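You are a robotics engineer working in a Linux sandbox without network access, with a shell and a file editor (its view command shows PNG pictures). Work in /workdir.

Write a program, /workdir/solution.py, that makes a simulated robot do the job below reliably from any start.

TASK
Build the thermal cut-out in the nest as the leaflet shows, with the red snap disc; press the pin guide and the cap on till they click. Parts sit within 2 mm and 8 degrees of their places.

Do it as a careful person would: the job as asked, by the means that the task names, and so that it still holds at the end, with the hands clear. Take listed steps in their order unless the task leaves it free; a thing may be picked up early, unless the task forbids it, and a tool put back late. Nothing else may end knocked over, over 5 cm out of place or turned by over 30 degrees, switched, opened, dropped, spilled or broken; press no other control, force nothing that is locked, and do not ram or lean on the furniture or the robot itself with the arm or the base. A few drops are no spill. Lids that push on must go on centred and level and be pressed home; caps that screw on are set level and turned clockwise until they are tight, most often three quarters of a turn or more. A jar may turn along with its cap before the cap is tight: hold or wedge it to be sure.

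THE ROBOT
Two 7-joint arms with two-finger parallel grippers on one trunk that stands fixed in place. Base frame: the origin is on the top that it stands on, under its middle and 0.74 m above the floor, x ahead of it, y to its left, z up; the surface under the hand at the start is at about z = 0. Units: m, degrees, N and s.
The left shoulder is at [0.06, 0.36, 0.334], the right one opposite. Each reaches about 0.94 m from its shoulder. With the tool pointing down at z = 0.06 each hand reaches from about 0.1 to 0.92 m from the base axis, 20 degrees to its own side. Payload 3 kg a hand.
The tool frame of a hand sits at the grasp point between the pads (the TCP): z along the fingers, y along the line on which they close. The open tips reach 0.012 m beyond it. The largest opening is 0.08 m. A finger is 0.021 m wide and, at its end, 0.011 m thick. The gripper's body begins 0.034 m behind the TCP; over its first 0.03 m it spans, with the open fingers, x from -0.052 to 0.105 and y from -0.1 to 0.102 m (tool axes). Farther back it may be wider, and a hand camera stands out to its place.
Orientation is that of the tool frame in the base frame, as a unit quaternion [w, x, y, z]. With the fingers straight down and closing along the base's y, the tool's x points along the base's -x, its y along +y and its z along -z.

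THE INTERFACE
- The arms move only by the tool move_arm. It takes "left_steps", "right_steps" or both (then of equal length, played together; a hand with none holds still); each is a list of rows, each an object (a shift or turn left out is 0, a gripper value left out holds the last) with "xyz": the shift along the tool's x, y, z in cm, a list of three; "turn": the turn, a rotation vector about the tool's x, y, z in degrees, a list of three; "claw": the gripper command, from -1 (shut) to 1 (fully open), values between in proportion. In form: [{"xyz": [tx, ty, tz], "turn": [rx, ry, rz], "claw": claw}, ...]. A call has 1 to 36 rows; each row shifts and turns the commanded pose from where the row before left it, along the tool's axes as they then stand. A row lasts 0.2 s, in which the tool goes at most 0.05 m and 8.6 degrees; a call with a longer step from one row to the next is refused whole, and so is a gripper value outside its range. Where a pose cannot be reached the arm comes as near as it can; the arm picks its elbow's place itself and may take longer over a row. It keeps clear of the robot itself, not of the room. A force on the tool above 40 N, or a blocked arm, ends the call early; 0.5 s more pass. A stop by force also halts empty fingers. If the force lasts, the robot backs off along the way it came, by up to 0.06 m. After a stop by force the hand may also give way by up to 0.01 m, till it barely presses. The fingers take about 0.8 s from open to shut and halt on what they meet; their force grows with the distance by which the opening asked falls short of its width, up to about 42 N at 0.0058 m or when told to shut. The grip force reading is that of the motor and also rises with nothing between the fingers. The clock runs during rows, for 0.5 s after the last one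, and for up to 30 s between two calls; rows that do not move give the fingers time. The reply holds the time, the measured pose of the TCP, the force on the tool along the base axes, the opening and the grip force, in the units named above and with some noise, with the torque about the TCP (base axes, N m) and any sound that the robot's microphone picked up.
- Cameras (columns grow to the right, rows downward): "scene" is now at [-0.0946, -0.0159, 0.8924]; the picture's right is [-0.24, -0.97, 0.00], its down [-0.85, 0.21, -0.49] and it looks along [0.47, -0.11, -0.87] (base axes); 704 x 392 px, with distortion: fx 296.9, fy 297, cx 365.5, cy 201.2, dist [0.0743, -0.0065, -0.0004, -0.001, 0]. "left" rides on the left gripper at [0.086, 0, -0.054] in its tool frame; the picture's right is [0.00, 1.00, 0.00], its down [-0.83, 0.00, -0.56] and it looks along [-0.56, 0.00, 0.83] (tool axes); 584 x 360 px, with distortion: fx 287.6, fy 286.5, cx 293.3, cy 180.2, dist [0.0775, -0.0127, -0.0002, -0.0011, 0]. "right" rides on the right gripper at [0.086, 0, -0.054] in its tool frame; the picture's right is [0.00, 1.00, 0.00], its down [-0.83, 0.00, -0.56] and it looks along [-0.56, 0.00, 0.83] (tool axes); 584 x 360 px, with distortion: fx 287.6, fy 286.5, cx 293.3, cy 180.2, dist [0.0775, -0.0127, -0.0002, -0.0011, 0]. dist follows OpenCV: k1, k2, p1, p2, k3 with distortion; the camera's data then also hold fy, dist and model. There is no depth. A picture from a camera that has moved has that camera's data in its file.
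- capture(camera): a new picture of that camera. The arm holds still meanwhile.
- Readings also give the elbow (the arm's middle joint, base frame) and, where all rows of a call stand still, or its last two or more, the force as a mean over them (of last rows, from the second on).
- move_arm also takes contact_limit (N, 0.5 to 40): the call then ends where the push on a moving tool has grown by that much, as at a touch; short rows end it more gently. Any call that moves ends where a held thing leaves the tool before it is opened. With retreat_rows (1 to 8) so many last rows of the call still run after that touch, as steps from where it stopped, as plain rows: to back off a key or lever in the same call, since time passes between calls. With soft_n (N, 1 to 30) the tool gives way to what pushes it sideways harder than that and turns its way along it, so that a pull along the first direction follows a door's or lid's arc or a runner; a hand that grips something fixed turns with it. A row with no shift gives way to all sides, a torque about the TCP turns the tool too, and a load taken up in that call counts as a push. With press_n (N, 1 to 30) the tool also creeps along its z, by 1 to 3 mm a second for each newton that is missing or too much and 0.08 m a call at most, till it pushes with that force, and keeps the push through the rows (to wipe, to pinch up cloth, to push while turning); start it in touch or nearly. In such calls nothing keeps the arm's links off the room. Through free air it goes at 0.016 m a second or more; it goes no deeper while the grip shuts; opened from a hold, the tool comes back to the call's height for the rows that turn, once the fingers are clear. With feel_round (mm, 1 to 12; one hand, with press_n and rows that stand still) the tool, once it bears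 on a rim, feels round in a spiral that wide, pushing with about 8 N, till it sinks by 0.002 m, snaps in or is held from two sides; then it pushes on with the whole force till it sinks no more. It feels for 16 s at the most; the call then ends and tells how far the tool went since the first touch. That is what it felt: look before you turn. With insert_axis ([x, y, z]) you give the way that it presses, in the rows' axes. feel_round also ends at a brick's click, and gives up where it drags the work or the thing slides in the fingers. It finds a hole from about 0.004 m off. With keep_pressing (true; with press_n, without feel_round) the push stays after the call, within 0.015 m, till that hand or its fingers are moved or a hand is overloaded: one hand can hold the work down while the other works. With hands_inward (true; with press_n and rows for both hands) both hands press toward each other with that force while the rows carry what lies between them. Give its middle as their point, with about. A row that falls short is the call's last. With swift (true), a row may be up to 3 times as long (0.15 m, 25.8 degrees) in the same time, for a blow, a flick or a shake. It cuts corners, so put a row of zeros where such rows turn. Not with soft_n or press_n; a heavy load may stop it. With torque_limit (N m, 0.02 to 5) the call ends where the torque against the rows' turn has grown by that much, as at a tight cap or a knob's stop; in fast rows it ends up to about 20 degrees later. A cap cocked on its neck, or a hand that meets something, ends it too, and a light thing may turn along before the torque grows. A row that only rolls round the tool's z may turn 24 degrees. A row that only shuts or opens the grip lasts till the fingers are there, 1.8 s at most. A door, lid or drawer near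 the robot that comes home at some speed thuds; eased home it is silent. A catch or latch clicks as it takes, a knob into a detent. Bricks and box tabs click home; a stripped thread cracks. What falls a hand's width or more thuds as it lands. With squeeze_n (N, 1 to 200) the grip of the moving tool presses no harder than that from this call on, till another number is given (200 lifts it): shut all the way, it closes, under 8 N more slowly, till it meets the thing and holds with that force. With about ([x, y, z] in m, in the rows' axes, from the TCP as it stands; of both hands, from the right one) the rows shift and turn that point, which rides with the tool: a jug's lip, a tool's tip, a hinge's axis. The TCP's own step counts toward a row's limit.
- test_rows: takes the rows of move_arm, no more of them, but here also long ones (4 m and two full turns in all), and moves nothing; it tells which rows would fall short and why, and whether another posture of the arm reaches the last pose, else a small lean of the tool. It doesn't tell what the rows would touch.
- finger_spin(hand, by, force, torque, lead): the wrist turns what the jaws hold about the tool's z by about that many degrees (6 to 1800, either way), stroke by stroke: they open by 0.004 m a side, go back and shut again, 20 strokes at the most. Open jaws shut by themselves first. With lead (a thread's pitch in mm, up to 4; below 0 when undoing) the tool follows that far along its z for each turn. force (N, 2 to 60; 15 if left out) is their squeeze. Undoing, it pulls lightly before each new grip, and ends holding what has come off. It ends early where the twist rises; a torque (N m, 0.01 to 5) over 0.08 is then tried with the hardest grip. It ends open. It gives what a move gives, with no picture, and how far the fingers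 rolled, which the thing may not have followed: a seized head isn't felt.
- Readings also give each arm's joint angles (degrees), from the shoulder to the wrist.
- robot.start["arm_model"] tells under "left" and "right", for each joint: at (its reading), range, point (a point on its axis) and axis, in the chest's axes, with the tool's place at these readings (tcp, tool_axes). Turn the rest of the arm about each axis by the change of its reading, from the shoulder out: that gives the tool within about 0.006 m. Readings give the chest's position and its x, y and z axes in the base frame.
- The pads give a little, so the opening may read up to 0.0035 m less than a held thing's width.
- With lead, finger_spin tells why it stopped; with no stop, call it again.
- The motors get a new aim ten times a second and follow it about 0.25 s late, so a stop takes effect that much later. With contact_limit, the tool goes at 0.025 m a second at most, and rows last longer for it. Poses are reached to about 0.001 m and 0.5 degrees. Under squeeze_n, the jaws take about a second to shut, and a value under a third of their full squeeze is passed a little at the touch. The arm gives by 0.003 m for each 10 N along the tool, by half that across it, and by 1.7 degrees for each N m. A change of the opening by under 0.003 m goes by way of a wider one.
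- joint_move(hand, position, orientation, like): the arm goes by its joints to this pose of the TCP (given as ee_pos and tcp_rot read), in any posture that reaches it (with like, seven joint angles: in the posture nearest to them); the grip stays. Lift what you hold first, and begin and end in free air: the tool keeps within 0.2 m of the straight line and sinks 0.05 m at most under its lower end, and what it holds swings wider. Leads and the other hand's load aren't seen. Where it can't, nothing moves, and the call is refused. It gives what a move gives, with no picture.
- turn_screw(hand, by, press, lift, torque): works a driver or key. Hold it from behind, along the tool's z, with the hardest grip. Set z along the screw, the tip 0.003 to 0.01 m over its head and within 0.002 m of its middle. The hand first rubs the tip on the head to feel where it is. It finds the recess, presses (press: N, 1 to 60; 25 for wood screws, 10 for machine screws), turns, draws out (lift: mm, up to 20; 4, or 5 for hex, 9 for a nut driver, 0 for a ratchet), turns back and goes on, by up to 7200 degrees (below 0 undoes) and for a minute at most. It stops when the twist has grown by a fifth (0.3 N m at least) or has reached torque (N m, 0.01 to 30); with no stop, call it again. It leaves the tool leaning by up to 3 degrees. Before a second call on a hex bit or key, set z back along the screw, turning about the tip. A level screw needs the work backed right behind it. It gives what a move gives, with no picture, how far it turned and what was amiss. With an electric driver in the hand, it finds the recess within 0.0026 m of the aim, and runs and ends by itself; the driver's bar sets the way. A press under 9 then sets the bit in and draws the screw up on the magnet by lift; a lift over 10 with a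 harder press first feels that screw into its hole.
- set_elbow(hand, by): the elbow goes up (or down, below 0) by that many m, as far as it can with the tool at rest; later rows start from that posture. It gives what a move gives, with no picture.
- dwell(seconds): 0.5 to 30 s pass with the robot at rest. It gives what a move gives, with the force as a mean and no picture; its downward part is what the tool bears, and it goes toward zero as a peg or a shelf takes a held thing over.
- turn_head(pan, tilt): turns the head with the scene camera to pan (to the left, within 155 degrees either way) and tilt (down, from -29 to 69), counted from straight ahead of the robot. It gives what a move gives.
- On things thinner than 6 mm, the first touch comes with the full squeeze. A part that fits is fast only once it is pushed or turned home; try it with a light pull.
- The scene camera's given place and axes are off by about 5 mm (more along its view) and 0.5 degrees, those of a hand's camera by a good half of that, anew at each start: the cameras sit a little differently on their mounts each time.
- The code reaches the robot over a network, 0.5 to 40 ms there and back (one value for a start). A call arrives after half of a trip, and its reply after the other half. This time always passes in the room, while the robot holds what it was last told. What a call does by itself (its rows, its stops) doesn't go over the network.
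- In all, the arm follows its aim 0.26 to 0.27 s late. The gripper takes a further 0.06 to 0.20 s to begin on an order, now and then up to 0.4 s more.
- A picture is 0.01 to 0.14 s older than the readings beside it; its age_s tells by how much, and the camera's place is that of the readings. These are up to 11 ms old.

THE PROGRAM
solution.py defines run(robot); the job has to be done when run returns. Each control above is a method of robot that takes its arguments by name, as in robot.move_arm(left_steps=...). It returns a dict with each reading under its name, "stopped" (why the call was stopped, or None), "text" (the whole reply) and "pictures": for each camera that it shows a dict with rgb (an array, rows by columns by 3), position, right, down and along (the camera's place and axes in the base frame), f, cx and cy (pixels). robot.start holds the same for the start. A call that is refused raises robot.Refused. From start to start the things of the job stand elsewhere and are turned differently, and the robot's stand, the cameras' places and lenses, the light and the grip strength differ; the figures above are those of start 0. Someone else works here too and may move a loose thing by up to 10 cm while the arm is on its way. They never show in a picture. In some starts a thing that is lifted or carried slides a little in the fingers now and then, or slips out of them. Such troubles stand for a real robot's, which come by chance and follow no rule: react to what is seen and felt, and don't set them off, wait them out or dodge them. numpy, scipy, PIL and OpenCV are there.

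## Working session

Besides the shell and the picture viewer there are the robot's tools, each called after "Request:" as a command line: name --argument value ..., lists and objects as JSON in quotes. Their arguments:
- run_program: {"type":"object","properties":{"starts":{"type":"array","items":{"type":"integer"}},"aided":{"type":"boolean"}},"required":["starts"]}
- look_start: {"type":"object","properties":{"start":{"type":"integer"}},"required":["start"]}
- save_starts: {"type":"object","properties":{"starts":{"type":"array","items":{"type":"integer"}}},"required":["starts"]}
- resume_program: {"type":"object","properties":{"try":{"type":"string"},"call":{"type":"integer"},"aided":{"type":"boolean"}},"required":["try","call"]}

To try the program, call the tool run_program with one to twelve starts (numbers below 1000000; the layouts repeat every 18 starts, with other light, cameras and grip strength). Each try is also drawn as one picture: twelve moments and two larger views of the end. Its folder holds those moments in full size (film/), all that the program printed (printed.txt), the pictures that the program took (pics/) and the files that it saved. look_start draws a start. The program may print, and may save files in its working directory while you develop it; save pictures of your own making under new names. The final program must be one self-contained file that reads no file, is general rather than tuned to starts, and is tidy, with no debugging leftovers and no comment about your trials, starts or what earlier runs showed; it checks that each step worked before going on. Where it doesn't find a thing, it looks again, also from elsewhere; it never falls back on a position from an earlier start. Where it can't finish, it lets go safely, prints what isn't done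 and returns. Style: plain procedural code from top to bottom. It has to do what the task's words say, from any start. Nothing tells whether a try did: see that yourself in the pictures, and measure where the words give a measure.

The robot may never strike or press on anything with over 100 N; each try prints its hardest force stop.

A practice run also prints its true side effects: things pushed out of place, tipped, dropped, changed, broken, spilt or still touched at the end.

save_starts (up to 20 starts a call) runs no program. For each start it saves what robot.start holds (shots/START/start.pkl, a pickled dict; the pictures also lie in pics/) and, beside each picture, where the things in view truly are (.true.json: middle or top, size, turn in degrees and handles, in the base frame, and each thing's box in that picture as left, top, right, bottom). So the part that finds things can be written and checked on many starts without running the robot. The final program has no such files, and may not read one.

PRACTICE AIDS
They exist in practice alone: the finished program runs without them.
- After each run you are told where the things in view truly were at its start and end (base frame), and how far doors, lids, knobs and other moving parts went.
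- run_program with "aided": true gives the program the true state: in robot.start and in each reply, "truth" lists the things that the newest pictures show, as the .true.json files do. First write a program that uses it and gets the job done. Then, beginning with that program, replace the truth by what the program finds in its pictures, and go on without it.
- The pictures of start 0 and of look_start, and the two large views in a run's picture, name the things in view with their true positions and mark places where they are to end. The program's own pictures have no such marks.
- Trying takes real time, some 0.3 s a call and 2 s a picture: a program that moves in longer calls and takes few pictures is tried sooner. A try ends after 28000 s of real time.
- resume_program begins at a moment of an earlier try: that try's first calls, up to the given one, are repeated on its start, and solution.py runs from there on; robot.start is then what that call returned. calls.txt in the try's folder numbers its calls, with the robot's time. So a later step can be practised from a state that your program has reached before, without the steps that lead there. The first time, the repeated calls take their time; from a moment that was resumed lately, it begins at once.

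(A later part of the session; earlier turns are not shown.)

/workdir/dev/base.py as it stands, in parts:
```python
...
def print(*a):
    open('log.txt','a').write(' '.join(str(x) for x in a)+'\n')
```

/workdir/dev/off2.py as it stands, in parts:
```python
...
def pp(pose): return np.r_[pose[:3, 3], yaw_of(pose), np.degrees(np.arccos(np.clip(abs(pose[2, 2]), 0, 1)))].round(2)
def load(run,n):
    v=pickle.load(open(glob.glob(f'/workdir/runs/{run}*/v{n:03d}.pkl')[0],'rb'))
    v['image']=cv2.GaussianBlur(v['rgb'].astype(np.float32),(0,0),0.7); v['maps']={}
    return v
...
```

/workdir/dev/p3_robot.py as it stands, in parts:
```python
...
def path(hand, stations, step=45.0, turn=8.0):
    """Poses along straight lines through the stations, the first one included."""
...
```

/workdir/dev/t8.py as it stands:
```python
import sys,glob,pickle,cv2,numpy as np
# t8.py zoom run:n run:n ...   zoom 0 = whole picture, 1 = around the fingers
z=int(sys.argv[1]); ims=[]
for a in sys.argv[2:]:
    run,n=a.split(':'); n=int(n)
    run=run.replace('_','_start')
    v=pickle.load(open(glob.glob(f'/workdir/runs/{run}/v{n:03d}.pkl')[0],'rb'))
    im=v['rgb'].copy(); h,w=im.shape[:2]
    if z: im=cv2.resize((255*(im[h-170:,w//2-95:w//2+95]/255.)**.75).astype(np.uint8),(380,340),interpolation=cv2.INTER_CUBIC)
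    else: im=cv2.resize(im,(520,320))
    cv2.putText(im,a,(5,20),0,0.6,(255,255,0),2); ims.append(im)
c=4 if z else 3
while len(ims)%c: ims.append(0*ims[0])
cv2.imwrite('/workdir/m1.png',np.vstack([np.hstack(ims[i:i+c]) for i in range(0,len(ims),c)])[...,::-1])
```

```bash
cd /workdir; cat runs/014_start5/log.txt | cut -c1-220 | grep -v "test " | head -230
```

```text
[22 19s 52w] survey [('nest', [247.0, 14.0, -90.0], 0.6)]
[41 53s 83w] calibrated left 4 [ 90.06   2.1  -57.44 -26.93 -26.99  87.22] [249.9   10.21   0.   -90.01   0.  ] 0.61
[60 78s 108w] calibrated right 4 [ 87.53  -3.26 -57.66 -26.76 -26.94  87.5 ] [249.89  10.16   0.   -90.02   0.  ] 0.55
[60 78s 108w] no plan body 0
[82 99s 189w] survey [('bridge', [266.0, 124.0, 72.0], 0.71), ('spare disc', [369.0, -31.0, -0.0], 0.7), ('disc', [181.0, 60.0, -0.0], 0.7), ('cap', [267.0, -132.0, -0.0], 0.63), ('body', [284.0, 243.0, -26.0], 0.61), ('
[84 99s 208w] plan body right grip yaw 154.17 place yaw 89.98 cost 1.85
[89 131s 219w]    seen bridge [266.93 124.75   0.    71.57   0.  ] moved 0.77 score 0.84 0.84
[89 131s 219w]    seen body [283.68 243.03   0.   -25.98   0.  ] moved 0.50 score 0.72 0.72
[94 135s 225w] hover body [283.22 243.11   0.   -25.9    0.  ] [-0.45 -0.13  0.    0.    0.    0.09] 0.71
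[95 136s 226w]    settled 0 [ 0.55 -0.27 -0.1  -0.11  0.03  0.13]
[97 139s 229w]    settled 1 [-0.04  0.35 -0.   -0.11  0.03  0.13]
[100 141s 234w] gripped body opening 39.20 in hand [-0.2   0.04  0.1  -0.11 -0.03 -0.03] 0.61
[102 143s 237w]    stopped: stopped in row 7 (right hand): the held thing left the tool; the commanded pose is now the measured one
[102 143s 237w] LOST body 0.00 [269.2  133.5   55.2  123.54   0.23]
[105 146s 241w]    truth [('ceramic body', [0.287, 0.237, 0.012], 0, 150.0), ('terminal block', [0.317, -0.06, 0.007], 0, 34.0), ('terminal block', [0.383, -0.166, 0.007], 0, 153.0), ('contact bridge', [0.267, 0.125, 0.0
[105 146s 241w] no plan body 0
[127 165s 287w] survey [('bridge', [266.0, 124.0, 72.0], 0.7), ('spare disc', [369.0, -29.0, -0.0], 0.7), ('disc', [181.0, 60.0, -0.0], 0.69), ('cap', [267.0, -131.0, -0.0], 0.63), ('body', [287.0, 237.0, -30.0], 0.62), 
[129 165s 305w] plan body right grip yaw 150.36 place yaw 89.98 cost 1.44
[134 195s 314w]    seen bridge [266.88 124.76   0.    71.41   0.  ] moved 0.63 score 0.80 0.80
[134 195s 314w]    seen body [286.6  237.31   0.   -29.8    0.  ] moved 0.80 score 0.75 0.75
[139 199s 321w] hover body [286.25 237.39   0.   -29.79   0.  ] [-0.35 -0.1   0.    0.    0.    0.  ] 0.68
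[141 201s 323w]    settled 1 [ 0.51  0.18 -0.1   0.03  0.11  0.14]
[142 203s 324w]    settled 0 [ 0.08 -0.15 -0.7   0.03  0.11  0.14]
[145 205s 329w] gripped body opening 38.90 in hand [ 0.2   0.07  0.8   0.03 -0.11 -0.12] 0.63
[150 210s 338w] held body opening 38.90 [ 0.08 -0.11 -0.    0.   -0.    0.05] 0.67
[150 210s 338w]    truth body [ 0.45 -0.17  0.2 ] tilt 0 yaw 0.04
[150 210s 338w] carrier [-0.52  0.08  0.    0.    0.   -0.09] 0.57
[155 215s 345w]    settled 4 [-0.01 -0.22 -0.6  -0.03  0.05  0.13]
[156 218s 348w] lowered [0. 0.] [-0.19  0.42 -0.4   0.03 -0.05 -0.13] [-0.6, -0.7, 1.0]
[161 223s 354w] placed body [249.85  10.57  16.   -90.03   0.  ] [ 0.11 -0.12  0.    0.    0.    0.08] 0.76
[163 223s 355w] plan terminal right grip yaw 33.68 place yaw 89.97 cost 1.81
[168 229s 361w]    seen spare disc [370.29 -30.27   0.    -0.     0.  ] moved 1.33 score 0.80 0.80
[168 229s 362w]    seen terminal [317.23 -59.79   0.    33.73   0.  ] moved 0.11 score 0.78 0.78
[173 233s 367w] hover terminal [317.45 -59.65   0.    33.42   0.  ] [ 0.26 -0.01  0.    0.    0.   -0.31] 0.74
[177 237s 371w]    settled 3 [-0.06  0.2  -0.6   0.    0.   -0.06]
[181 242s 375w]    settled 3 [-0.45  0.06 -0.4   0.    0.   -0.06]
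[184 244s 379w] gripped terminal opening 10.90 in hand [ 0.41 -0.07  0.4   0.    0.    0.38] 0.61
[189 249s 387w] held terminal opening 10.90 [ 0.76 -0.05  0.   -0.   -0.   -0.6 ] 0.57
[189 249s 387w]    truth terminal [-0.01  0.38  0.25] tilt 0 yaw 0.10
[189 249s 387w] carrier [ 0.13 -0.05  0.    0.    0.   -0.1 ] 0.66
[190 250s 388w]    settled 0 [ 0.03  0.18  0.5  -0.16 -0.   -0.16]
[191 254s 393w] lowered [0. 0.] [-0.93  0.12 -0.2   0.16  0.    0.08] [0.5, 0.8, -0.2]
[196 260s 399w] placed terminal [249.69  31.84  22.    89.71   0.  ] [-0.1   0.16  0.    0.    0.   -0.15] 0.68
[198 260s 400w] plan terminal right grip yaw -27.57 place yaw 89.97 cost 1.67
[203 267s 407w]    seen terminal [ 382.73 -166.61    0.    152.52    0.  ] moved 2.12 score 0.70 0.70
[208 271s 412w] hover terminal [ 382.53 -166.43    0.    152.62    0.  ] [ 0.25 -0.06  0.    0.    0.    0.1 ] 0.74
[210 273s 414w]    settled 1 [-0.35 -0.1   1.    0.05  0.22  0.08]
[214 278s 418w]    settled 3 [-0.17 -0.19 -0.1   0.17  0.2   0.08]
[217 280s 422w] gripped terminal opening 11.10 in hand [-1.49  0.02  0.15  0.16 -0.2   0.39] 0.60
[222 287s 431w] held terminal opening 11.10 [-0.62 -0.11  0.    0.    0.   -0.63] 0.40
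[222 287s 431w]    truth terminal [ 1.83  0.12 -0.84] tilt 2 yaw -0.06
[222 287s 431w] carrier [-0.13 -0.01  0.    0.    0.    0.02] 0.78
[225 290s 435w]    settled 2 [ 0.06 -0.04  0.3  -0.17 -0.03  0.09]
[226 291s 437w] lowered [0. 0.] [ -0.3    0.07 -12.5    0.17   0.03  -0.09] [0.7, 0.1, -0.7]
[231 296s 442w]    settled 3 [ 0.16  0.06  0.4  -0.17 -0.2  -0.07]
[232 297s 443w] lowered [0.4 0. ] [ -0.1    0.37 -12.5    0.17   0.2    0.07] [-0.4, 0.1, -0.4]
[240 304s 451w]    settled 5 [ 0.86 -0.53 -0.4   0.16 -0.2   0.25]
[241 307s 455w] lowered [ 0.4 -0.2] [-0.18  0.66 -6.4  -0.16  0.2  -0.25] [0.5, 1.1, 0.3]
[242 309s 458w] lowered [ 0.4 -0.2] [-0.26  0.84 -0.3  -0.16  0.2  -0.25] [-0.2, 0.9, 0.7]
[247 314s 463w] placed terminal [248.84 -12.46  22.   -85.87   0.  ] [ 1.66 -1.    0.    0.    0.    4.14] 0.74
[251 318s 468w] plan bridge left grip yaw -108.59 place yaw -90.03 cost 0.81
[256 325s 475w]    seen bridge [267.31 124.84   0.    71.49   0.  ] moved 0.44 score 0.78 0.78
[256 325s 476w]    seen disc [180.17  58.79   0.    -0.     0.  ] moved 1.39 score 0.83 0.83
[261 330s 481w] hover bridge [267.72 124.35   0.    72.15   0.  ] [-0.33 -0.54  0.    0.    0.    0.66] 0.75
[264 333s 484w]    settled 2 [-0.58 -0.01  0.3   0.35  0.11 -0.13]
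[267 337s 486w]    settled 2 [ 0.33  0.22 -0.1  -0.11  0.35  0.03]
[270 339s 490w] gripped bridge opening 6.70 in hand [ 0.17 -0.51  0.   -0.11 -0.35 -0.83] 0.58
[275 344s 497w] held bridge opening 6.70 [-0.08  0.12  0.   -0.   -0.   -0.58] 0.71
[275 344s 497w]    truth bridge [ 0.77  0.69 -0.1 ] tilt 1 yaw 0.18
[275 344s 497w] carrier [ 1.05 -0.19  0.    0.    0.   -0.18] 0.68
[282 350s 505w]    settled 5 [-0.17  0.01  0.1   0.11 -0.02 -0.06]
[283 352s 506w] lowered [0. 0.] [ 0.23  0.38 -5.2  -0.11  0.02  0.06] [-1.0, -0.2, 0.4]
[284 354s 508w] lowered [0. 0.] [-0.05  0.08 -2.8  -0.11  0.02  0.06] [-0.2, -0.1, 1.2]
[285 355s 509w] lowered [0. 0.] [-0.15  0.08 -2.8  -0.11  0.02  0.06] [0.3, 0.3, 0.5]
[288 358s 512w]    settled 1 [ 0.13  0.01 -0.5  -0.14  0.22 -0.38]
[289 360s 514w] lowered [0.4 0. ] [ 0.65  0.09 -2.61  0.22 -0.3   0.38] [0.1, -0.1, 0.7]
[290 361s 516w] lowered [0.4 0. ] [ 0.55  0.09 -2.61  0.22 -0.3   0.38] [-0.1, -0.4, 1.1]
[292 362s 518w]    settled 0 [ 0.23 -0.07  0.7   0.27 -0.34  0.1 ]
[293 364s 521w] lowered [-0.4 -0.2] [-0.53 -0.53 -2.5  -0.19  0.26 -0.1 ] [0.2, 0.1, 0.8]
[294 366s 522w] lowered [-0.4 -0.2] [ 0.16 -0.32 -2.7  -0.19  0.26 -0.1 ] [0.0, -0.2, 1.4]
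[296 367s 524w]    settled 0 [ 0.14 -0.17  0.5  -0.14  0.22  0.1 ]
[297 369s 527w] lowered [-0.6  0. ] [-0.74 -0.04 -2.3   0.14 -0.22 -0.27] [0.4, 0.0, 1.1]
[298 371s 528w] lowered [-0.6  0. ] [-0.84 -0.04 -2.2   0.14 -0.22 -0.1 ] [0.7, -0.2, 1.4]
[300 372s 531w]    settled 0 [ 0.05 -0.18 -0.7   0.19 -0.26  0.1 ]
[301 374s 532w] lowered [0.  0.6] [-0.08  0.77 -4.8  -0.19  0.26 -0.1 ] [0.0, 0.1, 0.3]
[302 375s 534w] lowered [0.  0.6] [-0.06  0.78 -2.6  -0.27  0.34 -0.27] [-0.5, 0.1, 0.6]
[303 376s 535w] lowered [0.  0.6] [-0.16  0.78 -2.6  -0.19  0.26 -0.1 ] [-1.2, 0.2, 1.1]
[307 380s 540w]    settled 2 [-0.29  0.12 -0.6   0.02  0.06 -0.06]
[308 382s 541w] lowered [-0.4 -0.6] [-0.44 -1.03 -5.   -0.03  0.1   0.06] [-0.2, -0.3, -0.6]
[309 383s 543w] lowered [-0.4 -0.6] [-0.64 -0.94 -4.5  -0.02 -0.06  0.06] [-0.2, 0.1, -0.2]
[310 384s 544w] lowered [-0.4 -0.6] [-0.74 -0.94 -4.5  -0.02 -0.06  0.06] [0.9, 0.0, 0.5]
[312 386s 546w]    settled 0 [-0.27 -0.11  0.21  0.02  0.06 -0.06]
[313 387s 548w] lowered [ 1.  -0.2] [ 0.86 -0.61 -4.51 -0.02 -0.06  0.06] [-0.4, -0.3, -0.8]
[314 388s 550w] lowered [ 1.  -0.2] [ 0.85 -0.51 -4.21 -0.02 -0.06  0.06] [-0.2, -0.6, -0.1]
[318 392s 554w]    settled 2 [ 0.34 -0.09  0.21  0.02  0.06 -0.06]
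[319 394s 556w] lowered [0.8 0.4] [ 0.73  0.79 -3.91 -0.02 -0.06  0.06] [0.0, -0.8, 0.4]
[320 396s 558w] lowered [0.8 0.4] [-0.06  0.58 -2.2  -0.03  0.1   0.06] [1.0, 0.3, -0.1]
[321 397s 560w] lowered [0.8 0.4] [ 0.04  0.58 -2.2  -0.02 -0.06  0.06] [0.3, 0.2, 0.9]
[327 402s 567w]    settled 4 [ 0.24 -0.3   0.11  0.03 -0.1  -0.06]
[328 405s 569w] lowered [1.  0.4] [ 1.04  0.9  -2.51 -0.02 -0.06  0.06] [0.0, 0.5, 0.4]
[329 406s 571w] lowered [1.  0.4] [ 1.04  0.9  -2.51 -0.02 -0.06  0.06] [-0.1, 0.3, 1.5]
[331 408s 573w]    settled 0 [-0.28 -0.19 -0.4   0.02  0.06 -0.06]
[332 409s 575w] lowered [-0.2 -0.4] [-0.55 -0.44 -5.1  -0.02 -0.06  0.06] [-0.2, 0.0, 0.0]
[333 411s 576w] lowered [-0.2 -0.4] [-0.75 -0.34 -4.7  -0.02 -0.06  0.06] [-0.4, 0.4, 0.1]
[334 412s 578w] lowered [-0.2 -0.4] [-1.15 -0.55 -4.39 -0.02 -0.06  0.06] [-0.3, 0.4, 1.3]
[335 414s 580w] lowered [-0.2 -0.4] [ 0.16 -0.22 -3.1  -0.11  0.02  0.06] [-0.4, -0.2, -0.2]
[337 415s 582w]    settled 0 [-0.06 -0.06  0.2   0.03 -0.1  -0.06]
[338 417s 585w] lowered [-1.   0.4] [-0.85  0.26 -2.8  -0.02 -0.06  0.06] [-0.3, -0.9, 0.2]
[339 419s 586w] lowered [-1.   0.4] [-1.15  0.16 -2.8  -0.02 -0.06  0.06] [-0.3, 0.1, -0.6]
[345 424s 593w]    settled 4 [ 0.12  0.29 -0.49  0.03 -0.1  -0.06]
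[346 426s 595w] lowered [1.2 0. ] [ 1.06 -0.5  -2.71 -0.02 -0.06  0.06] [0.6, -0.1, 0.7]
[347 427s 597w] lowered [1.2 0. ] [ 0.85  0.4  -2.61 -0.02 -0.06  0.06] [-0.3, 0.3, 1.0]
[351 439s 614w] set down bridge [ 0.44  0.21  1.3  -0.    0.32  0.  ]
[355 442s 617w] plan bridge left grip yaw -88.87 place yaw -90.03 cost 0.48
[360 446s 622w]    seen bridge [319.52 131.3    0.    79.7    0.  ] moved 1.24 score 0.79 0.79
[362 446s 623w] plan bridge left grip yaw -100.30 place yaw -90.03 cost 0.61
[367 450s 627w]    seen bridge [319.62 131.14   0.    79.72   0.  ] moved 0.19 score 0.72 0.72
[372 454s 631w] hover bridge [320.07 131.09   0.    80.23   0.  ] [ 0.04 -0.45  0.    0.    0.    0.51] 0.76
[373 455s 632w]    settled 0 [ 0.25  0.33 -0.   -0.07  0.09 -0.05]
[375 458s 634w]    settled 1 [-0.16 -0.31  0.1  -0.07  0.09 -0.05]
[378 460s 638w] gripped bridge opening 6.70 in hand [-0.49 -0.43 -0.1  -0.07 -0.09 -0.48] 0.60
[380 462s 640w]    stopped: stopped in row 7 (left hand): the held thing left the tool; the commanded pose is now the measured one
[380 462s 640w] LOST bridge 0.00 [263.4   33.5   68.1  -90.97   0.26]
[383 464s 642w]    truth [('ceramic body', [0.25, 0.01, 0.028], 0, 90.0), ('terminal block', [0.25, 0.031, 0.029], 0, 90.0), ('terminal block', [0.25, -0.012, 0.029], 0, -90.0), ('contact bridge', [0.321, 0.131, 0.007], 
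[385 468s 645w] no plan bridge 0
[405 484s 674w] survey [('spare disc', [370.0, -30.0, -0.0], 0.71), ('bridge', [321.0, 131.0, 76.0], 0.7), ('disc', [180.0, 59.0, -0.0], 0.69), ('cap', [267.0, -131.0, -0.0], 0.62), ('guide', [104.0, -55.0, 17.0], 0.59)]
[409 499s 687w] plan bridge left grip yaw -103.71 place yaw -90.03 cost 0.72
[414 504s 693w]    seen bridge [321.49 131.4    0.    76.09   0.  ] moved 0.76 score 0.76 0.76
[419 508s 697w] hover bridge [321.45 130.78   0.    77.12   0.  ] [-0.61 -0.1   0.    0.    0.    1.03] 0.74
[422 511s 700w]    settled 2 [ 0.02  0.15 -0.7   0.16 -0.02  0.13]
[423 513s 701w]    settled 0 [ 0.15 -0.19 -0.4   0.16 -0.02  0.13]
[426 515s 705w] gripped bridge opening 6.70 in hand [ 0.16 -0.41  0.2   0.16  0.02 -1.22] 0.66
[431 520s 711w] held bridge opening 6.70 [-0.21 -0.04 -0.    0.   -0.   -0.53] 0.71
[431 520s 711w]    truth bridge [ 0.49  0.66 -0.5 ] tilt 1 yaw 0.08
[431 520s 711w] carrier [ 0.76  0.26  0.    0.    0.   -0.41] 0.66
[435 524s 717w]    settled 3 [ 0.04  0.22 -0.1  -0.08 -0.22 -0.09]
[436 526s 720w] lowered [0. 0.] [-0.44 -0.02  0.2  -0.08  0.06  0.09] [0.4, 0.0, 0.5]
[441 532s 726w] placed bridge [250.19  10.04  28.    91.83   0.  ] [ 0.23 -0.07  0.    0.    0.    2.27] 0.54
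[460 535s 749w] plan guide left grip yaw -72.57 place yaw 179.97 cost 2.28
[477 545s 767w]    seen guide [103.73 -55.11   0.    17.21   0.  ] moved 0.40 score 0.73 0.73
[485 553s 776w] hover guide [104.37 -55.12   0.    17.23   0.  ] [ 0.61 -0.2   0.    0.    0.    0.02] 0.67
[487 555s 778w]    settled 1 [ 0.31 -0.04  0.6  -0.12  0.23  0.18]
[488 557s 779w]    settled 0 [ 0.17 -0.29 -0.2  -0.09  0.07  0.02]
[491 559s 784w] gripped guide opening 45.70 in hand [ 0.45  0.21  0.1   0.23 -0.12  0.05] 0.67
[496 566s 793w] held guide opening 45.70 [-0.02  0.11  0.    0.    0.    0.1 ] 0.68
[496 566s 793w]    truth guide [-0.15  0.15  0.35] tilt 0 yaw -0.39
[496 566s 793w] carrier [ 0.76 -0.27  0.    0.    0.   -0.26] 0.67
[502 572s 800w]    settled 5 [-0.17 -0.1   0.    0.23  0.   -0.13]
[503 574s 803w]    sound: heard snap
[503 574s 803w] lowered [0. 0.] [-0.54 -0.39 -0.7  -0.23 -0.    0.13] [0.7, 0.4, -1.6]
[504 577s 806w] pressed 12 [-0.33  0.01 -0.2  -0.12  0.11  0.13] [-1.1, 2.6, 11.1] True
[510 583s 814w] placed guide [249.17   9.39  34.   -90.45   0.  ] [ 0.41 -0.41  0.    0.    0.   -0.15] 0.72
[512 583s 816w] plan disc left grip yaw -30.00 place yaw -120.45 cost 1.83
[517 592s 823w]    seen disc [180.68  59.09   0.    -0.     0.  ] moved 0.20 score 0.81 0.81
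[522 596s 828w] hover disc [181.62  58.82   0.    -0.     0.  ] [ 0.94 -0.27  0.    0.    0.    0.  ] 0.70
[525 599s 831w]    settled 2 [ 0.34 -0.17  1.    0.36  0.02  0.09]
[526 600s 832w]    settled 0 [ 0.04  0.12 -0.2   0.36  0.02  0.09]
[529 603s 836w] gripped disc opening 28.80 in hand [ 0.17  0.38  0.2  -0.3   0.2  -0.09] 0.68
[534 609s 845w] held disc opening 28.80 [-0.17  0.08  0.   -0.    0.   -0.  ] 0.78
[534 609s 845w]    truth disc [-1.22 -0.49  0.1 ] tilt 0 yaw -0.24
[534 609s 845w] carrier [0.22 0.75 0.   0.   0.   0.03] 0.73
[537 612s 848w]    settled 2 [-0.34 -0.07  0.5   0.05 -0.05  0.17]
[538 614s 850w] lowered [0. 0.] [ 0.37  0.54 -3.9  -0.05  0.05 -0.17] [-0.2, 0.1, 0.6]
[539 615s 852w] lowered [0. 0.] [ 0.47 -0.7  -0.1  -0.05  0.05 -0.17] [-0.4, -0.3, 0.3]
[544 620s 857w] placed disc [249.78  10.18  42.   -90.42   0.  ] [-1.01 -0.14  0.    0.    0.   -0.  ] 0.82
[546 624s 861w] joint move left [-138.8, 62.9, 139.3, 152.2, -35.4, 85.0, 23.2]
[547 630s 864w]    now [-11.3, -46.5, 0.0, 155.1, -0.2, 71.4, -10.9]
[549 630s 867w] plan cap right grip yaw 90.00 place yaw 119.55 cost 0.74
[556 638s 874w]    seen cap [ 267.73 -129.8     0.     -0.      0.  ] moved 1.15 score 0.69 0.69
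[561 645s 881w] hover cap [ 267.72 -130.42    0.     -0.      0.  ] [-0.01 -0.62  0.    0.    0.    0.  ] 0.72
[563 647s 883w]    settled 1 [ 0.52  0.08  0.2  -0.24 -0.08 -0.08]
[565 650s 886w]    settled 1 [ 0.02 -0.02  0.1   0.08  0.08  0.  ]
[568 652s 890w] gripped cap opening 39.70 in hand [ 0.04 -0.15 -0.1  -0.08 -0.08 -0.  ] 0.63
[573 657s 898w] held cap opening 39.70 [0.03 0.17 0.   0.   0.   0.  ] 0.70
[573 657s 898w]    truth cap [ 0.55 -0.57  0.21] tilt 0 yaw 0.41
[573 657s 898w] carrier [-0.45  0.46  0.    0.    0.    0.  ] 0.41
[574 658s 899w]    settled 0 [-0.28 -0.28 -0.4   0.15  0.32  0.03]
[575 660s 902w] lowered [0. 0.] [-0.31  0.31 -4.4  -0.09 -0.22 -0.03] [-0.1, -0.5, 1.2]
[576 662s 906w] pressed 12 [-0.42 -0.11 -2.2   0.2  -0.39 -0.19] [-1.6, -0.2, 9.8] False
[577 664s 910w]    sound: heard snap
[577 664s 910w] pressed 17 [-0.74 -0.76  2.3  -0.05 -0.37 -0.03] [0.3, -0.7, 16.9] True
[583 671s 919w] placed cap [249.7   10.65  42.    29.55   0.  ] [ 0.46  0.67  0.    0.    0.   -0.  ] 0.73
[585 676s 923w] end
```

```bash
cd /workdir; cat > dev/t10.py <<'E'
import sys; sys.path.insert(0,'dev')
from off2 import *
run=sys.argv[1]
for n in map(int,sys.argv[2:]):
    v=load(run,n)
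    print(n,pp(v['tool']))
    for t in v['truth'] or []:
        print('   ',t)
E
python3 dev/t10.py 014_start5 247 275 431 441 | cut -c1-260; python3 dev/t8.py 1 014_5:222 014_5:247 014_5:275 014_5:431 014_5:441 014_5:270 014_5:426 014_5:196
```

```text
247 [249.4  -26.7   66.4   90.49   0.16]
    {'name': 'ceramic body', 'centre': [0.249, 0.009, 0.028], 'size': [0.068, 0.04, 0.023], 'yaw': 90.0, 'tilt': 0, 'foot_top_z': [0.016, 0.039]}
    {'name': 'terminal block', 'centre': [0.249, 0.031, 0.029], 'size': [0.024, 0.012, 0.014], 'yaw': 90.0, 'tilt': 0, 'foot_top_z': [0.022, 0.037]}
    {'name': 'terminal block', 'centre': [0.249, -0.012, 0.029], 'size': [0.024, 0.012, 0.014], 'yaw': -89.0, 'tilt': 0, 'foot_top_z': [0.022, 0.037]}
    {'name': 'contact bridge', 'centre': [0.267, 0.125, 0.007], 'size': [0.032, 0.01, 0.014], 'yaw': -108.0, 'tilt': 0, 'foot_top_z': [0.0, 0.014]}
    {'name': 'red snap disc', 'centre': [0.181, 0.059, 0.004], 'size': [0.03, 0.03, 0.008], 'yaw': -180.0, 'tilt': 0, 'foot_top_z': [0.0, 0.008]}
    {'name': 'pin guide', 'centre': [0.104, -0.055, 0.006], 'size': [0.046, 0.04, 0.012], 'yaw': 17.0, 'tilt': 0, 'foot_top_z': [0.0, 0.013]}
    {'name': 'sensing cap', 'centre': [0.268, -0.131, 0.006], 'size': [0.041, 0.041, 0.012], 'yaw': -44.0, 'tilt': 0, 'foot_top_z': [0.0, 0.012]}
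    {'name': 'blue snap disc', 'centre': [0.37, -0.03, 0.004], 'size': [0.03, 0.03, 0.008], 'yaw': 90.0, 'tilt': 0, 'foot_top_z': [0.0, 0.008]}
    {'name': 'dial thermometer', 'centre': [0.258, 0.47, 0.041], 'size': [0.034, 0.034, 0.071], 'yaw': -90.0, 'tilt': 0, 'foot_top_z': [0.005, 0.076]}
    {'name': 'leaflet', 'centre': [0.555, 0.083, 0.133], 'size': [0.42, 0.193, 0.265], 'yaw': -88.0, 'tilt': 0, 'foot_top_z': [0.0, 0.265]}
    {'name': 'cartridge heater', 'centre': [0.258, 0.408, 0.03], 'size': [0.014, 0.014, 0.05], 'yaw': -90.0, 'tilt': 0, 'foot_top_z': [0.005, 0.055]}
    {'name': 'thumb nut', 'centre': [0.39, 0.41, 0.008], 'size': [0.028, 0.028, 0.016], 'yaw': 90.0, 'tilt': 0, 'foot_top_z': [0.0, 0.016]}
    {'name': 'thumb nut', 'centre': [0.33, 0.41, 0.008], 'size': [0.028, 0.028, 0.016], 'yaw': 90.0, 'tilt': 0, 'foot_top_z': [0.0, 0.016]}
    {'name': 'brass spacer', 'centre': [0.39, 0.48, 0.006], 'size': [0.018, 0.018, 0.012], 'yaw': -90.0, 'tilt': 0, 'foot_top_z': [0.0, 0.012]}
    {'name': 'brass spacer', 'centre': [0.33, 0.48, 0.006], 'size': [0.018, 0.018, 0.012], 'yaw': -90.0, 'tilt': 0, 'foot_top_z': [0.0, 0.012]}
    {'name': 'ceramic stand-off', 'centre': [0.39, 0.545, 0.01], 'size': [0.022, 0.022, 0.02], 'yaw': -90.0, 'tilt': 0, 'foot_top_z': [0.0, 0.02]}
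275 [249.2   10.2   58.2  -89.35   0.49]
    {'name': 'ceramic body', 'centre': [0.249, 0.009, 0.028], 'size': [0.068, 0.04, 0.023], 'yaw': 90.0, 'tilt': 0, 'foot_top_z': [0.016, 0.039]}
    {'name': 'terminal block', 'centre': [0.249, 0.031, 0.029], 'size': [0.024, 0.012, 0.014], 'yaw': 90.0, 'tilt': 0, 'foot_top_z': [0.022, 0.037]}
    {'name': 'terminal block', 'centre': [0.249, -0.012, 0.029], 'size': [0.024, 0.012, 0.014], 'yaw': -89.0, 'tilt': 0, 'foot_top_z': [0.022, 0.037]}
    {'name': 'contact bridge', 'centre': [0.249, 0.011, 0.046], 'size': [0.032, 0.01, 0.014], 'yaw': -90.0, 'tilt': 1, 'foot_top_z': [0.039, 0.053]}
    {'name': 'red snap disc', 'centre': [0.181, 0.059, 0.004], 'size': [0.03, 0.03, 0.008], 'yaw': -180.0, 'tilt': 0, 'foot_top_z': [0.0, 0.008]}
    {'name': 'pin guide', 'centre': [0.104, -0.055, 0.006], 'size': [0.046, 0.04, 0.012], 'yaw': 17.0, 'tilt': 0, 'foot_top_z': [0.0, 0.013]}
    {'name': 'sensing cap', 'centre': [0.268, -0.131, 0.006], 'size': [0.041, 0.041, 0.012], 'yaw': -44.0, 'tilt': 0, 'foot_top_z': [0.0, 0.012]}
    {'name': 'blue snap disc', 'centre': [0.37, -0.03, 0.004], 'size': [0.03, 0.03, 0.008], 'yaw': 90.0, 'tilt': 0, 'foot_top_z': [0.0, 0.008]}
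    {'name': 'leaflet', 'centre': [0.555, 0.083, 0.133], 'size': [0.42, 0.193, 0.265], 'yaw': -88.0, 'tilt': 0, 'foot_top_z': [0.0, 0.265]}
    {'name': 'cartridge heater', 'centre': [0.258, 0.408, 0.03], 'size': [0.014, 0.014, 0.05], 'yaw': -90.0, 'tilt': 0, 'foot_top_z': [0.005, 0.055]}
    {'name': 'thumb nut', 'centre': [0.33, 0.41, 0.008], 'size': [0.028, 0.028, 0.016], 'yaw': 90.0, 'tilt': 0, 'foot_top_z': [0.0, 0.016]}
    {'name': 'thumb nut', 'centre': [0.39, 0.41, 0.008], 'size': [0.028, 0.028, 0.016], 'yaw': 90.0, 'tilt': 0, 'foot_top_z': [0.0, 0.016]}
431 [250.2   10.3   57.4  -88.87   0.23]
    {'name': 'ceramic body', 'centre': [0.25, 0.01, 0.028], 'size': [0.068, 0.04, 0.023], 'yaw': 90.0, 'tilt': 0, 'foot_top_z': [0.016, 0.039]}
    {'name': 'terminal block', 'centre': [0.25, 0.031, 0.029], 'size': [0.024, 0.012, 0.014], 'yaw': 90.0, 'tilt': 0, 'foot_top_z': [0.022, 0.037]}
    {'name': 'terminal block', 'centre': [0.25, -0.012, 0.029], 'size': [0.024, 0.012, 0.014], 'yaw': -90.0, 'tilt': 0, 'foot_top_z': [0.022, 0.037]}
    {'name': 'contact bridge', 'centre': [0.25, 0.011, 0.045], 'size': [0.032, 0.01, 0.014], 'yaw': -90.0, 'tilt': 1, 'foot_top_z': [0.039, 0.052]}
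    {'name': 'red snap disc', 'centre': [0.181, 0.059, 0.004], 'size': [0.03, 0.03, 0.008], 'yaw': -180.0, 'tilt': 0, 'foot_top_z': [0.0, 0.008]}
    {'name': 'pin guide', 'centre': [0.104, -0.055, 0.006], 'size': [0.046, 0.04, 0.012], 'yaw': 17.0, 'tilt': 0, 'foot_top_z': [0.0, 0.013]}
    {'name': 'sensing cap', 'centre': [0.268, -0.131, 0.006], 'size': [0.041, 0.041, 0.012], 'yaw': -44.0, 'tilt': 0, 'foot_top_z': [0.0, 0.012]}
    {'name': 'blue snap disc', 'centre': [0.37, -0.03, 0.004], 'size': [0.03, 0.03, 0.008], 'yaw': 90.0, 'tilt': 0, 'foot_top_z': [0.0, 0.008]}
    {'name': 'leaflet', 'centre': [0.555, 0.083, 0.133], 'size': [0.42, 0.193, 0.265], 'yaw': -88.0, 'tilt': 0, 'foot_top_z': [0.0, 0.265]}
    {'name': 'cartridge heater', 'centre': [0.258, 0.408, 0.03], 'size': [0.014, 0.014, 0.05], 'yaw': -90.0, 'tilt': 0, 'foot_top_z': [0.005, 0.055]}
    {'name': 'thumb nut', 'centre': [0.33, 0.41, 0.008], 'size': [0.028, 0.028, 0.016], 'yaw': 90.0, 'tilt': 0, 'foot_top_z': [0.0, 0.016]}
    {'name': 'thumb nut', 'centre': [0.39, 0.41, 0.008], 'size': [0.028, 0.028, 0.016], 'yaw': 90.0, 'tilt': 0, 'foot_top_z': [0.0, 0.016]}
441 [249.4    9.7   76.   -88.79   0.26]
    {'name': 'ceramic body', 'centre': [0.25, 0.01, 0.028], 'size': [0.068, 0.04, 0.023], 'yaw': 90.0, 'tilt': 0, 'foot_top_z': [0.016, 0.039]}
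    {'name': 'terminal block', 'centre': [0.25, 0.032, 0.029], 'size': [0.024, 0.012, 0.014], 'yaw': 90.0, 'tilt': 0, 'foot_top_z': [0.022, 0.037]}
    {'name': 'terminal block', 'centre': [0.25, -0.012, 0.029], 'size': [0.024, 0.012, 0.014], 'yaw': -90.0, 'tilt': 0, 'foot_top_z': [0.022, 0.037]}
    {'name': 'contact bridge', 'centre': [0.25, 0.01, 0.035], 'size': [0.032, 0.01, 0.014], 'yaw': -90.0, 'tilt': 0, 'foot_top_z': [0.028, 0.042]}
    {'name': 'red snap disc', 'centre': [0.181, 0.059, 0.004], 'size': [0.03, 0.03, 0.008], 'yaw': -180.0, 'tilt': 0, 'foot_top_z': [0.0, 0.008]}
    {'name': 'pin guide', 'centre': [0.104, -0.055, 0.006], 'size': [0.046, 0.04, 0.012], 'yaw': 17.0, 'tilt': 0, 'foot_top_z': [0.0, 0.013]}
    {'name': 'sensing cap', 'centre': [0.268, -0.131, 0.006], 'size': [0.041, 0.041, 0.012], 'yaw': -44.0, 'tilt': 0, 'foot_top_z': [0.0, 0.012]}
    {'name': 'blue snap disc', 'centre': [0.37, -0.03, 0.004], 'size': [0.03, 0.03, 0.008], 'yaw': 90.0, 'tilt': 0, 'foot_top_z': [0.0, 0.008]}
    {'name': 'leaflet', 'centre': [0.555, 0.083, 0.133], 'size': [0.42, 0.193, 0.265], 'yaw': -88.0, 'tilt': 0, 'foot_top_z': [0.0, 0.265]}
    {'name': 'cartridge heater', 'centre': [0.258, 0.408, 0.03], 'size': [0.014, 0.014, 0.05], 'yaw': -90.0, 'tilt': 0, 'foot_top_z': [0.005, 0.055]}
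    {'name': 'thumb nut', 'centre': [0.33, 0.41, 0.008], 'size': [0.028, 0.028, 0.016], 'yaw': 90.0, 'tilt': 0, 'foot_top_z': [0.0, 0.016]}
    {'name': 'thumb nut', 'centre': [0.39, 0.41, 0.008], 'size': [0.028, 0.028, 0.016], 'yaw': 90.0, 'tilt': 0, 'foot_top_z': [0.0, 0.016]}
```

View /workdir/m1.png

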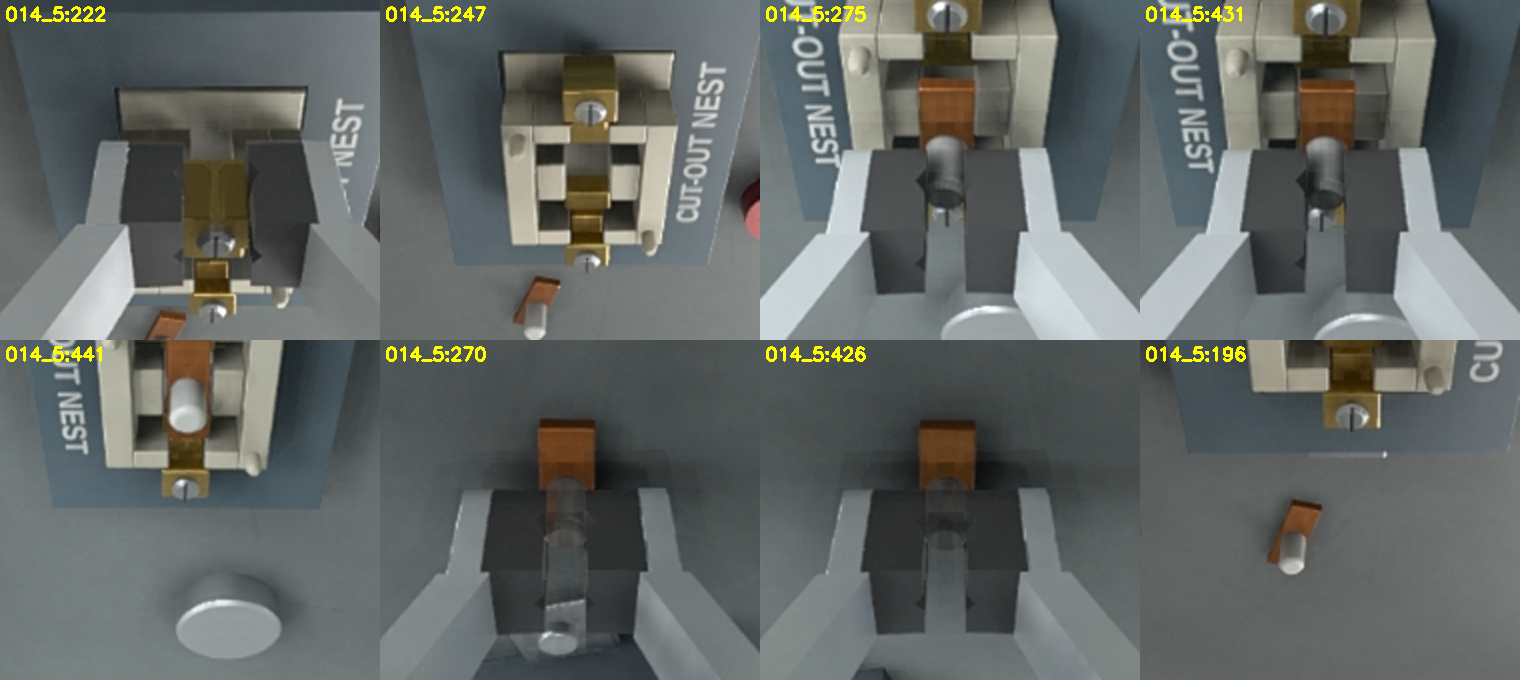

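```bash
cd /workdir; ls shots | tr '\n' ' '; cat > dev/t11.py <<'E'
import json,glob,pickle,numpy as np
N={'ceramic body': 'body', 'terminal block': 'T', 'contact bridge': 'br', 'red snap disc': 'disc', 'blue snap disc': 'blue', 'pin guide': 'guide', 'sensing cap': 'cap','leaflet':'leaf'}
for s in range(18):
    seen={}
    for f in glob.glob(f'/workdir/runs/00[67]_start{s+18}/sv_*.pkl'):
        d=pickle.load(open(f,'rb'))
        for t in d.get('truth',[]):
            if t['name'] in N or 'nest' in t['name']:
                seen[(N.get(t['name'],'nest'),tuple(t['centre'][:2]))]=t['yaw']
    print(s,' '.join('%s(%d,%d,%d)'%(k[0],k[1][0]*1000,k[1][1]*1000,y) if k[0] not in('disc','blue','cap') else '%s(%d,%d)'%(k[0],k[1][0]*1000,k[1][1]*1000) for k,y in sorted(seen.items())))
E
python3 dev/t11.py
```

```text
0 1 10 11 12 13 14 15 16 17 2 3 4 5 6 7 8 9 0 T(184,-170,-118) T(367,-186,148) blue(420,-180) body(280,79,-107) br(222,-82,-82) cap(448,-70) disc(430,-5) guide(431,-342,84) leaf(622,-176,-88)
1 T(190,-290,15) T(354,-91,28) blue(370,-30) body(163,58,32) br(35,-132,171) cap(268,-107) disc(262,148) guide(352,97,46) leaf(549,1,-94)
2 T(348,-129,21) T(419,-55,-55) blue(420,20) body(164,45,0) br(455,-112,-20) cap(415,-167) disc(346,174) guide(178,127,-85) leaf(620,94,-91)
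3 T(259,-253,21) T(356,-186,-3) blue(420,20) body(273,215,73) br(139,24,7) cap(376,-73) disc(204,58) guide(241,-28,133) leaf(589,25,-91)
4 T(231,-231,-28) T(430,50,126) blue(370,-30) body(182,261,-23) br(164,-192,74) cap(366,-122) disc(227,-170) guide(155,-78,148) leaf(572,-8,-93)
5 T(317,-59,34) T(383,-166,153) blue(370,-30) body(284,243,154) br(267,125,-108) cap(268,-131) disc(181,59) guide(104,-54,17) leaf(555,83,-87)
6 T(231,-199,-44) T(345,41,-150) blue(420,-80) body(222,144,-29) br(287,-289,-121) cap(191,-146) disc(418,-148) guide(209,-72,165) leaf(564,23,-89)
7 T(443,142,159) T(465,-154,-118) blue(420,20) body(198,177,178) br(407,244,29) cap(365,-79) disc(203,52) guide(445,-70,-57) leaf(634,-25,-90)
8 T(69,-244,-82) T(318,-263,98) blue(320,-30) body(67,121,-4) br(269,-83,-173) cap(176,121) disc(346,45) guide(96,-99,28) leaf(502,9,-88)
9 T(245,8,-139) T(319,88,-97) blue(420,-80) body(347,204,96) br(372,-2,12) cap(281,-184) disc(206,-87) guide(472,9,147) leaf(622,-62,-91)
10 T(155,-127,5) T(327,-91,77) blue(370,-130) body(302,176,-90) br(212,-317,174) cap(333,-190) disc(180,-16) guide(186,-189,3) leaf(533,-168,-89)
11 T(230,-97,-17) T(311,-28,61) blue(370,70) body(253,257,-92) br(352,378,-76) cap(243,-189) disc(194,-31) guide(332,192,-51) leaf(584,118,-90)
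12 T(363,-66,-169) T(372,-232,-167) blue(420,-80) body(256,208,7) br(250,-159,172) cap(509,-203) disc(185,15) guide(377,103,100) leaf(607,63,-91)
13 T(341,-313,-88) T(378,-85,-126) blue(420,-80) body(116,170,133) br(431,-150,54) cap(419,-4) disc(175,-123) guide(435,77,75) leaf(625,55,-88)
14 T(130,-52,-15) T(190,-21,121) blue(370,20) body(311,241,0) br(339,-47,7) cap(205,-131) disc(430,-38) guide(122,61,-151) leaf(583,122,-90)
15 T(217,-50,-36) T(279,-12,152) blue(420,70) body(282,283,-37) br(470,-25,-6) cap(415,-172) disc(195,99) guide(479,82,-179) leaf(626,49,-92)
16 T(89,108,57) T(312,-81,38) blue(370,120) body(361,33,-138) br(196,306,142) cap(193,-24) disc(335,239) guide(160,152,94) leaf(541,157,-94)
17 T(162,-121,52) T(217,121,-15) blue(420,20) body(422,126,-84) br(192,179,5) cap(439,-141) disc(190,-12) guide(286,-67,-36) leaf(590,143,-98)
```

```bash
cd /workdir; grep -h "test " runs/014_start{1,4,8}/log.txt | sed 's/^\[[^]]*\] *//' | sed 's/[0-9][0-9.]*/N/g' | sort | uniq -c | sort -rn | head -20; echo; grep -h -A1 test_rows runs/014_start8/replies.txt | grep -v test_rows | grep -i lean | head -5; python3 -c "
import pickle,json
d=pickle.load(open('shots/8/start.pkl','rb'))
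print(d.keys()); print(json.dumps(d['arm_model'])[:2500])"
```

```text
    531 test left left hand would fall short: row N, N (row N: the arm would meet the other arm; short by N m and N degrees; no clear posture reaches the last pose from here)
    388 test right right hand would fall short: row N, N (row N: the arm would meet the robot's body; short by N m and N degrees; no clear posture reaches the last pose from here)
    201 test left left hand would fall short: row N, N (row N: the arm would meet the robot's body; short by N m and N degrees; no clear posture reaches the last pose from here)
    178 test right right hand would fall short: row N, N, N (row N: the arm would meet the robot's body; short by N m and N degrees; no clear posture reaches the last pose from here)
    147 test right right hand would fall short: row N, N, N, N (row N: the arm would meet the robot's body; short by N m and N degrees; no clear posture reaches the last pose from her
    112 test left left hand would fall short: row N, N, N, N (row N: the arm would meet the other arm; short by N m and N degrees; no clear posture reaches the last pose from here)
     96 test left left hand would fall short: row N, N, N, N, N (row N: the arm would meet the other arm; short by N m and N degrees; no clear posture reaches the last pose from here
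     81 test right right hand would fall short: row N, N, N, N, N (row N: the arm would meet the robot's body; short by N m and N degrees; no clear posture reaches the last pose from 
     71 test right right hand would fall short: row N, N (row N: joint N, N at its end (N is at the shoulder); short by N m and N degrees; no clear posture reaches the last pose from 
     56 test left left hand would fall short: row N, N, N, N, N, N (row N: the arm would meet the other arm; short by N m and N degrees; no clear posture reaches the last pose from h
     44 test right right hand would fall short: row N, N, N, N (row N: joint N at its end (N is at the shoulder); short by N m and N degrees; another posture of the arm reaches the la
     37 test right right hand would fall short: row N, N (row N: the arm would meet the other arm; short by N m and N degrees; no clear posture reaches the last pose from here)
     28 test right right hand would fall short: row N, N, N, N, N (row N: joint N at its end (N is at the shoulder); short by N m and N degrees; another posture of the arm reaches the
     27 test right right hand would fall short: row N, N, N, N, N, N (row N: the arm would meet the robot's body; short by N m and N degrees; no clear posture reaches the last pose fr
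     27 test right right hand would fall short: row N, N, N, N (row N: the arm would meet the robot's body; short by N m and N degrees; no clear posture reaches the last pose from he
     26 test right right hand would fall short: row N (row N: joint N at its end (N is at the shoulder); short by N m and N degrees; another posture of the arm reaches the last pose)
     24 test right right hand would fall short: row N, N (row N: the arm would meet the robot's body; short by N m and N degrees; no clear posture reaches the last pose from here; it 
     23 test right right hand would fall short: row N, N, N (row N: joint N, N at its end (N is at the shoulder); short by N m and N degrees; no clear posture reaches the last pose fr
     23 test left left hand would fall short: row N, N (row N: the arm would meet the other arm; short by N m and N degrees; no clear posture reaches the last pose from here; it does
     22 test right right hand would fall short: row N, N, N (row N: joint N at its end (N is at the shoulder); short by N m and N degrees; another posture of the arm reaches the last 

dict_keys(['stopped', 'text', 'time_s', 'left_ee_pos', 'left_tcp_rot', 'left_wrist_force', 'left_ft_torque', 'left_opening', 'left_grip_force', 'left_joint angles', 'left_elbow', 'right_ee_pos', 'right_tcp_rot', 'right_wrist_force', 'right_ft_torque', 'right_opening', 'right_grip_force', 'right_joint angles', 'right_elbow', 'chest position', 'chest axes', 'head pan, tilt', 'pictures', 'arm_model'])
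{"left": {"at": [5.53, -12.81, 9.82, 135.8, 2.59, 56.86, 13.69], "range": [[-164.0, 164.0], [-99.0, 99.0], [-164.0, 164.0], [6.0, 174.0], [-164.0, 164.0], [-33.0, 179.0], [-209.0, 119.0]], "point": [[0.06, 0.36, 0.0], [0.06, 0.36, 0.0], [-0.0097, 0.3667, 0.3082], [0.0678, 0.3451, 0.3262], [0.4231, 0.2548, 0.1852], [0.4231, 0.2548, 0.1852], [0.5086, 0.2339, 0.0782]], "axis": [[0.0, 0.0, -1.0], [0.0963, 0.9954, 0.0], [0.2207, -0.0214, -0.9751], [0.2604, 0.9648, 0.0378], [-0.8135, 0.1981, 0.5468], [0.2366, 0.9716, -0.0001], [0.0, 0.0001, 1.0]], "slides": [false, false, false, false, false, false, false], "tcp": [0.5086, 0.2339, -0.0218], "tool_axes": [[-1.0, 0.0, 0.0], [0.0, 1.0, -0.0001], [0.0, -0.0001, -1.0]]}, "right": {"at": [1.41, 0.94, -1.42, 131.95, 0.03, 47.11, -0.02], "range": [[-164.0, 164.0], [-99.0, 99.0], [-164.0, 164.0], [6.0, 174.0], [-164.0, 164.0], [-33.0, 179.0], [-209.0, 119.0]], "point": [[0.06, -0.36, 0.0], [0.06, -0.36, 0.0], [0.0652, -0.3599, 0.316], [0.1477, -0.3599, 0.3146], [0.4852, -0.36, 0.1137], [0.4852, -0.36, 0.1137], [0.5732, -0.36, 0.0067]], "axis": [[0.0, 0.0, 1.0], [-0.0246, 0.9997, 0.0], [0.0164, 0.0004, 0.9999], [0.0001, 1.0, -0.0004], [0.7327, -0.0004, -0.6806], [0.0004, 1.0, 0.0], [0.0, 0.0, -1.0]], "slides": [false, false, false, false, false, false, false], "tcp": [0.5732, -0.36, -0.0933], "tool_axes": [[-1.0, 0.0001, 0.0], [0.0001, 1.0, 0.0], [0.0, 0.0, -1.0]]}}
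```

```bash
cd /workdir; ls runs/014_start8 | grep -v '^v' ; ls runs/014_start8/film; grep -v "test " runs/014_start8/log.txt | cut -c1-200 | tail -22; grep -h -A1 test_rows runs/014_start{1,4,8}/replies.txt | grep "it does" | sed 's/.*it does/it does/' | sort | uniq -c | sort -rn | head
```

```text
calls.txt
film
film.png
log.txt
pics
printed.txt
replies.txt
solution.py
00_0s.png
01_31s.png
02_62s.png
03_99s.png
04_146s.png
05_186s.png
06_228s.png
07_280s.png
08_357s.png
09_491s.png
10_621s.png
11_747s.png
[989 402s 1559w] lowered [-0.2  0. ] [ -0.64   0.01 -11.8   -0.32  -0.02  -0.02] [0.0, 1.2, 0.7]
[994 406s 1565w]    settled 3 [-0.24  0.26 -0.3  -0.17  0.02  0.1 ]
[995 407s 1566w] lowered [0.  0.2] [  0.15  -1.01 -12.2    0.17  -0.02  -0.02] [0.4, 0.1, -0.6]
[999 411s 1570w]    settled 2 [-0.24  0.06  0.2   0.32 -0.15  0.1 ]
[1000 412s 1572w] lowered [0.  0.2] [  0.14  -1.21 -11.89  -0.32   0.15  -0.02] [-0.1, 0.6, 1.7]
[1003 415s 1575w]    settled 1 [ 0.06  0.15 -0.1  -0.17  0.02  0.1 ]
[1004 416s 1576w] lowered [0.  0.2] [ -0.04  -0.3  -11.8    0.17  -0.51  -0.1 ] [-0.5, 1.0, 0.9]
[1012 424s 1586w]    settled 5 [-0.25 -0.14 -0.1  -0.25 -0.06  0.1 ]
[1013 425s 1587w] lowered [0.  0.4] [  0.46   0.19 -11.7    0.17  -0.02  -0.1 ] [0.6, 0.6, 0.8]
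[1016 428s 1590w]    settled 1 [ 0.25 -0.05  0.5  -0.17  0.02  0.1 ]
[1017 429s 1592w] lowered [-0.2  0.4] [ -0.04   0.19 -12.1    0.17   0.14  -0.1 ] [0.1, 0.2, -0.5]
[1022 433s 1597w]    settled 3 [-0.04  0.25 -0.4  -0.17 -0.14  0.1 ]
[1023 435s 1599w] lowered [-0.4  0.6] [  0.07   0.49 -11.9    0.25   0.06  -0.1 ] [0.2, -0.1, 0.4]
[1027 438s 1603w]    settled 2 [ 0.16 -0.16  0.3  -0.25 -0.06 -0.39]
[1028 443s 1608w] lowered [-1.  -0.2] [-1.06  0.16 -0.    0.17 -0.02  0.39] [-0.1, 0.3, 0.3]
[1033 448s 1615w] placed terminal [200.32  31.46  22.    89.69   0.  ] [ 0.45 -0.86  0.    0.    0.   -0.17] 0.72
[1659 455s 2542w] no plan terminal 1
[1679 571s 2581w] survey [('disc', [346.0, 46.0, -0.0], 0.78), ('spare disc', [319.0, -31.0, -0.0], 0.76), ('bridge', [268.0, -83.0, 7.0], 0.73), ('guide', [95.0, -99.0, 28.0], 0.6), ('cap', [175.0, 1
[2305 592s 3475w] no plan terminal 1
[2325 725s 3510w] survey [('disc', [346.0, 46.0, -0.0], 0.77), ('spare disc', [319.0, -31.0, -0.0], 0.77), ('bridge', [267.0, -83.0, 7.0], 0.76), ('guide', [95.0, -98.0, 28.0], 0.61), ('cap', [176.0, 
[2325 725s 3513w] UNFINISHED the terminal could not be found and fitted
[2327 747s 3528w] end
     60 it does with the tool turned by [-6.0, 14.0, 0.0] degrees about the base axes)
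     60 it does with the tool turned by [-24.0, 13.0, -12.0] degrees about the base axes)
     48 it does with the tool turned by [-13.0, 7.0, 0.0] degrees about the base axes)
     12 it does with the tool turned by [-30.0, -5.0, 0.0] degrees about the base axes)
     12 it does with the tool turned by [-29.0, -6.0, 0.0] degrees about the base axes)
     12 it does with the tool turned by [-24.0, 16.0, 7.0] degrees about the base axes)
     12 it does with the tool turned by [-24.0, 14.0, -12.0] degrees about the base axes)
```

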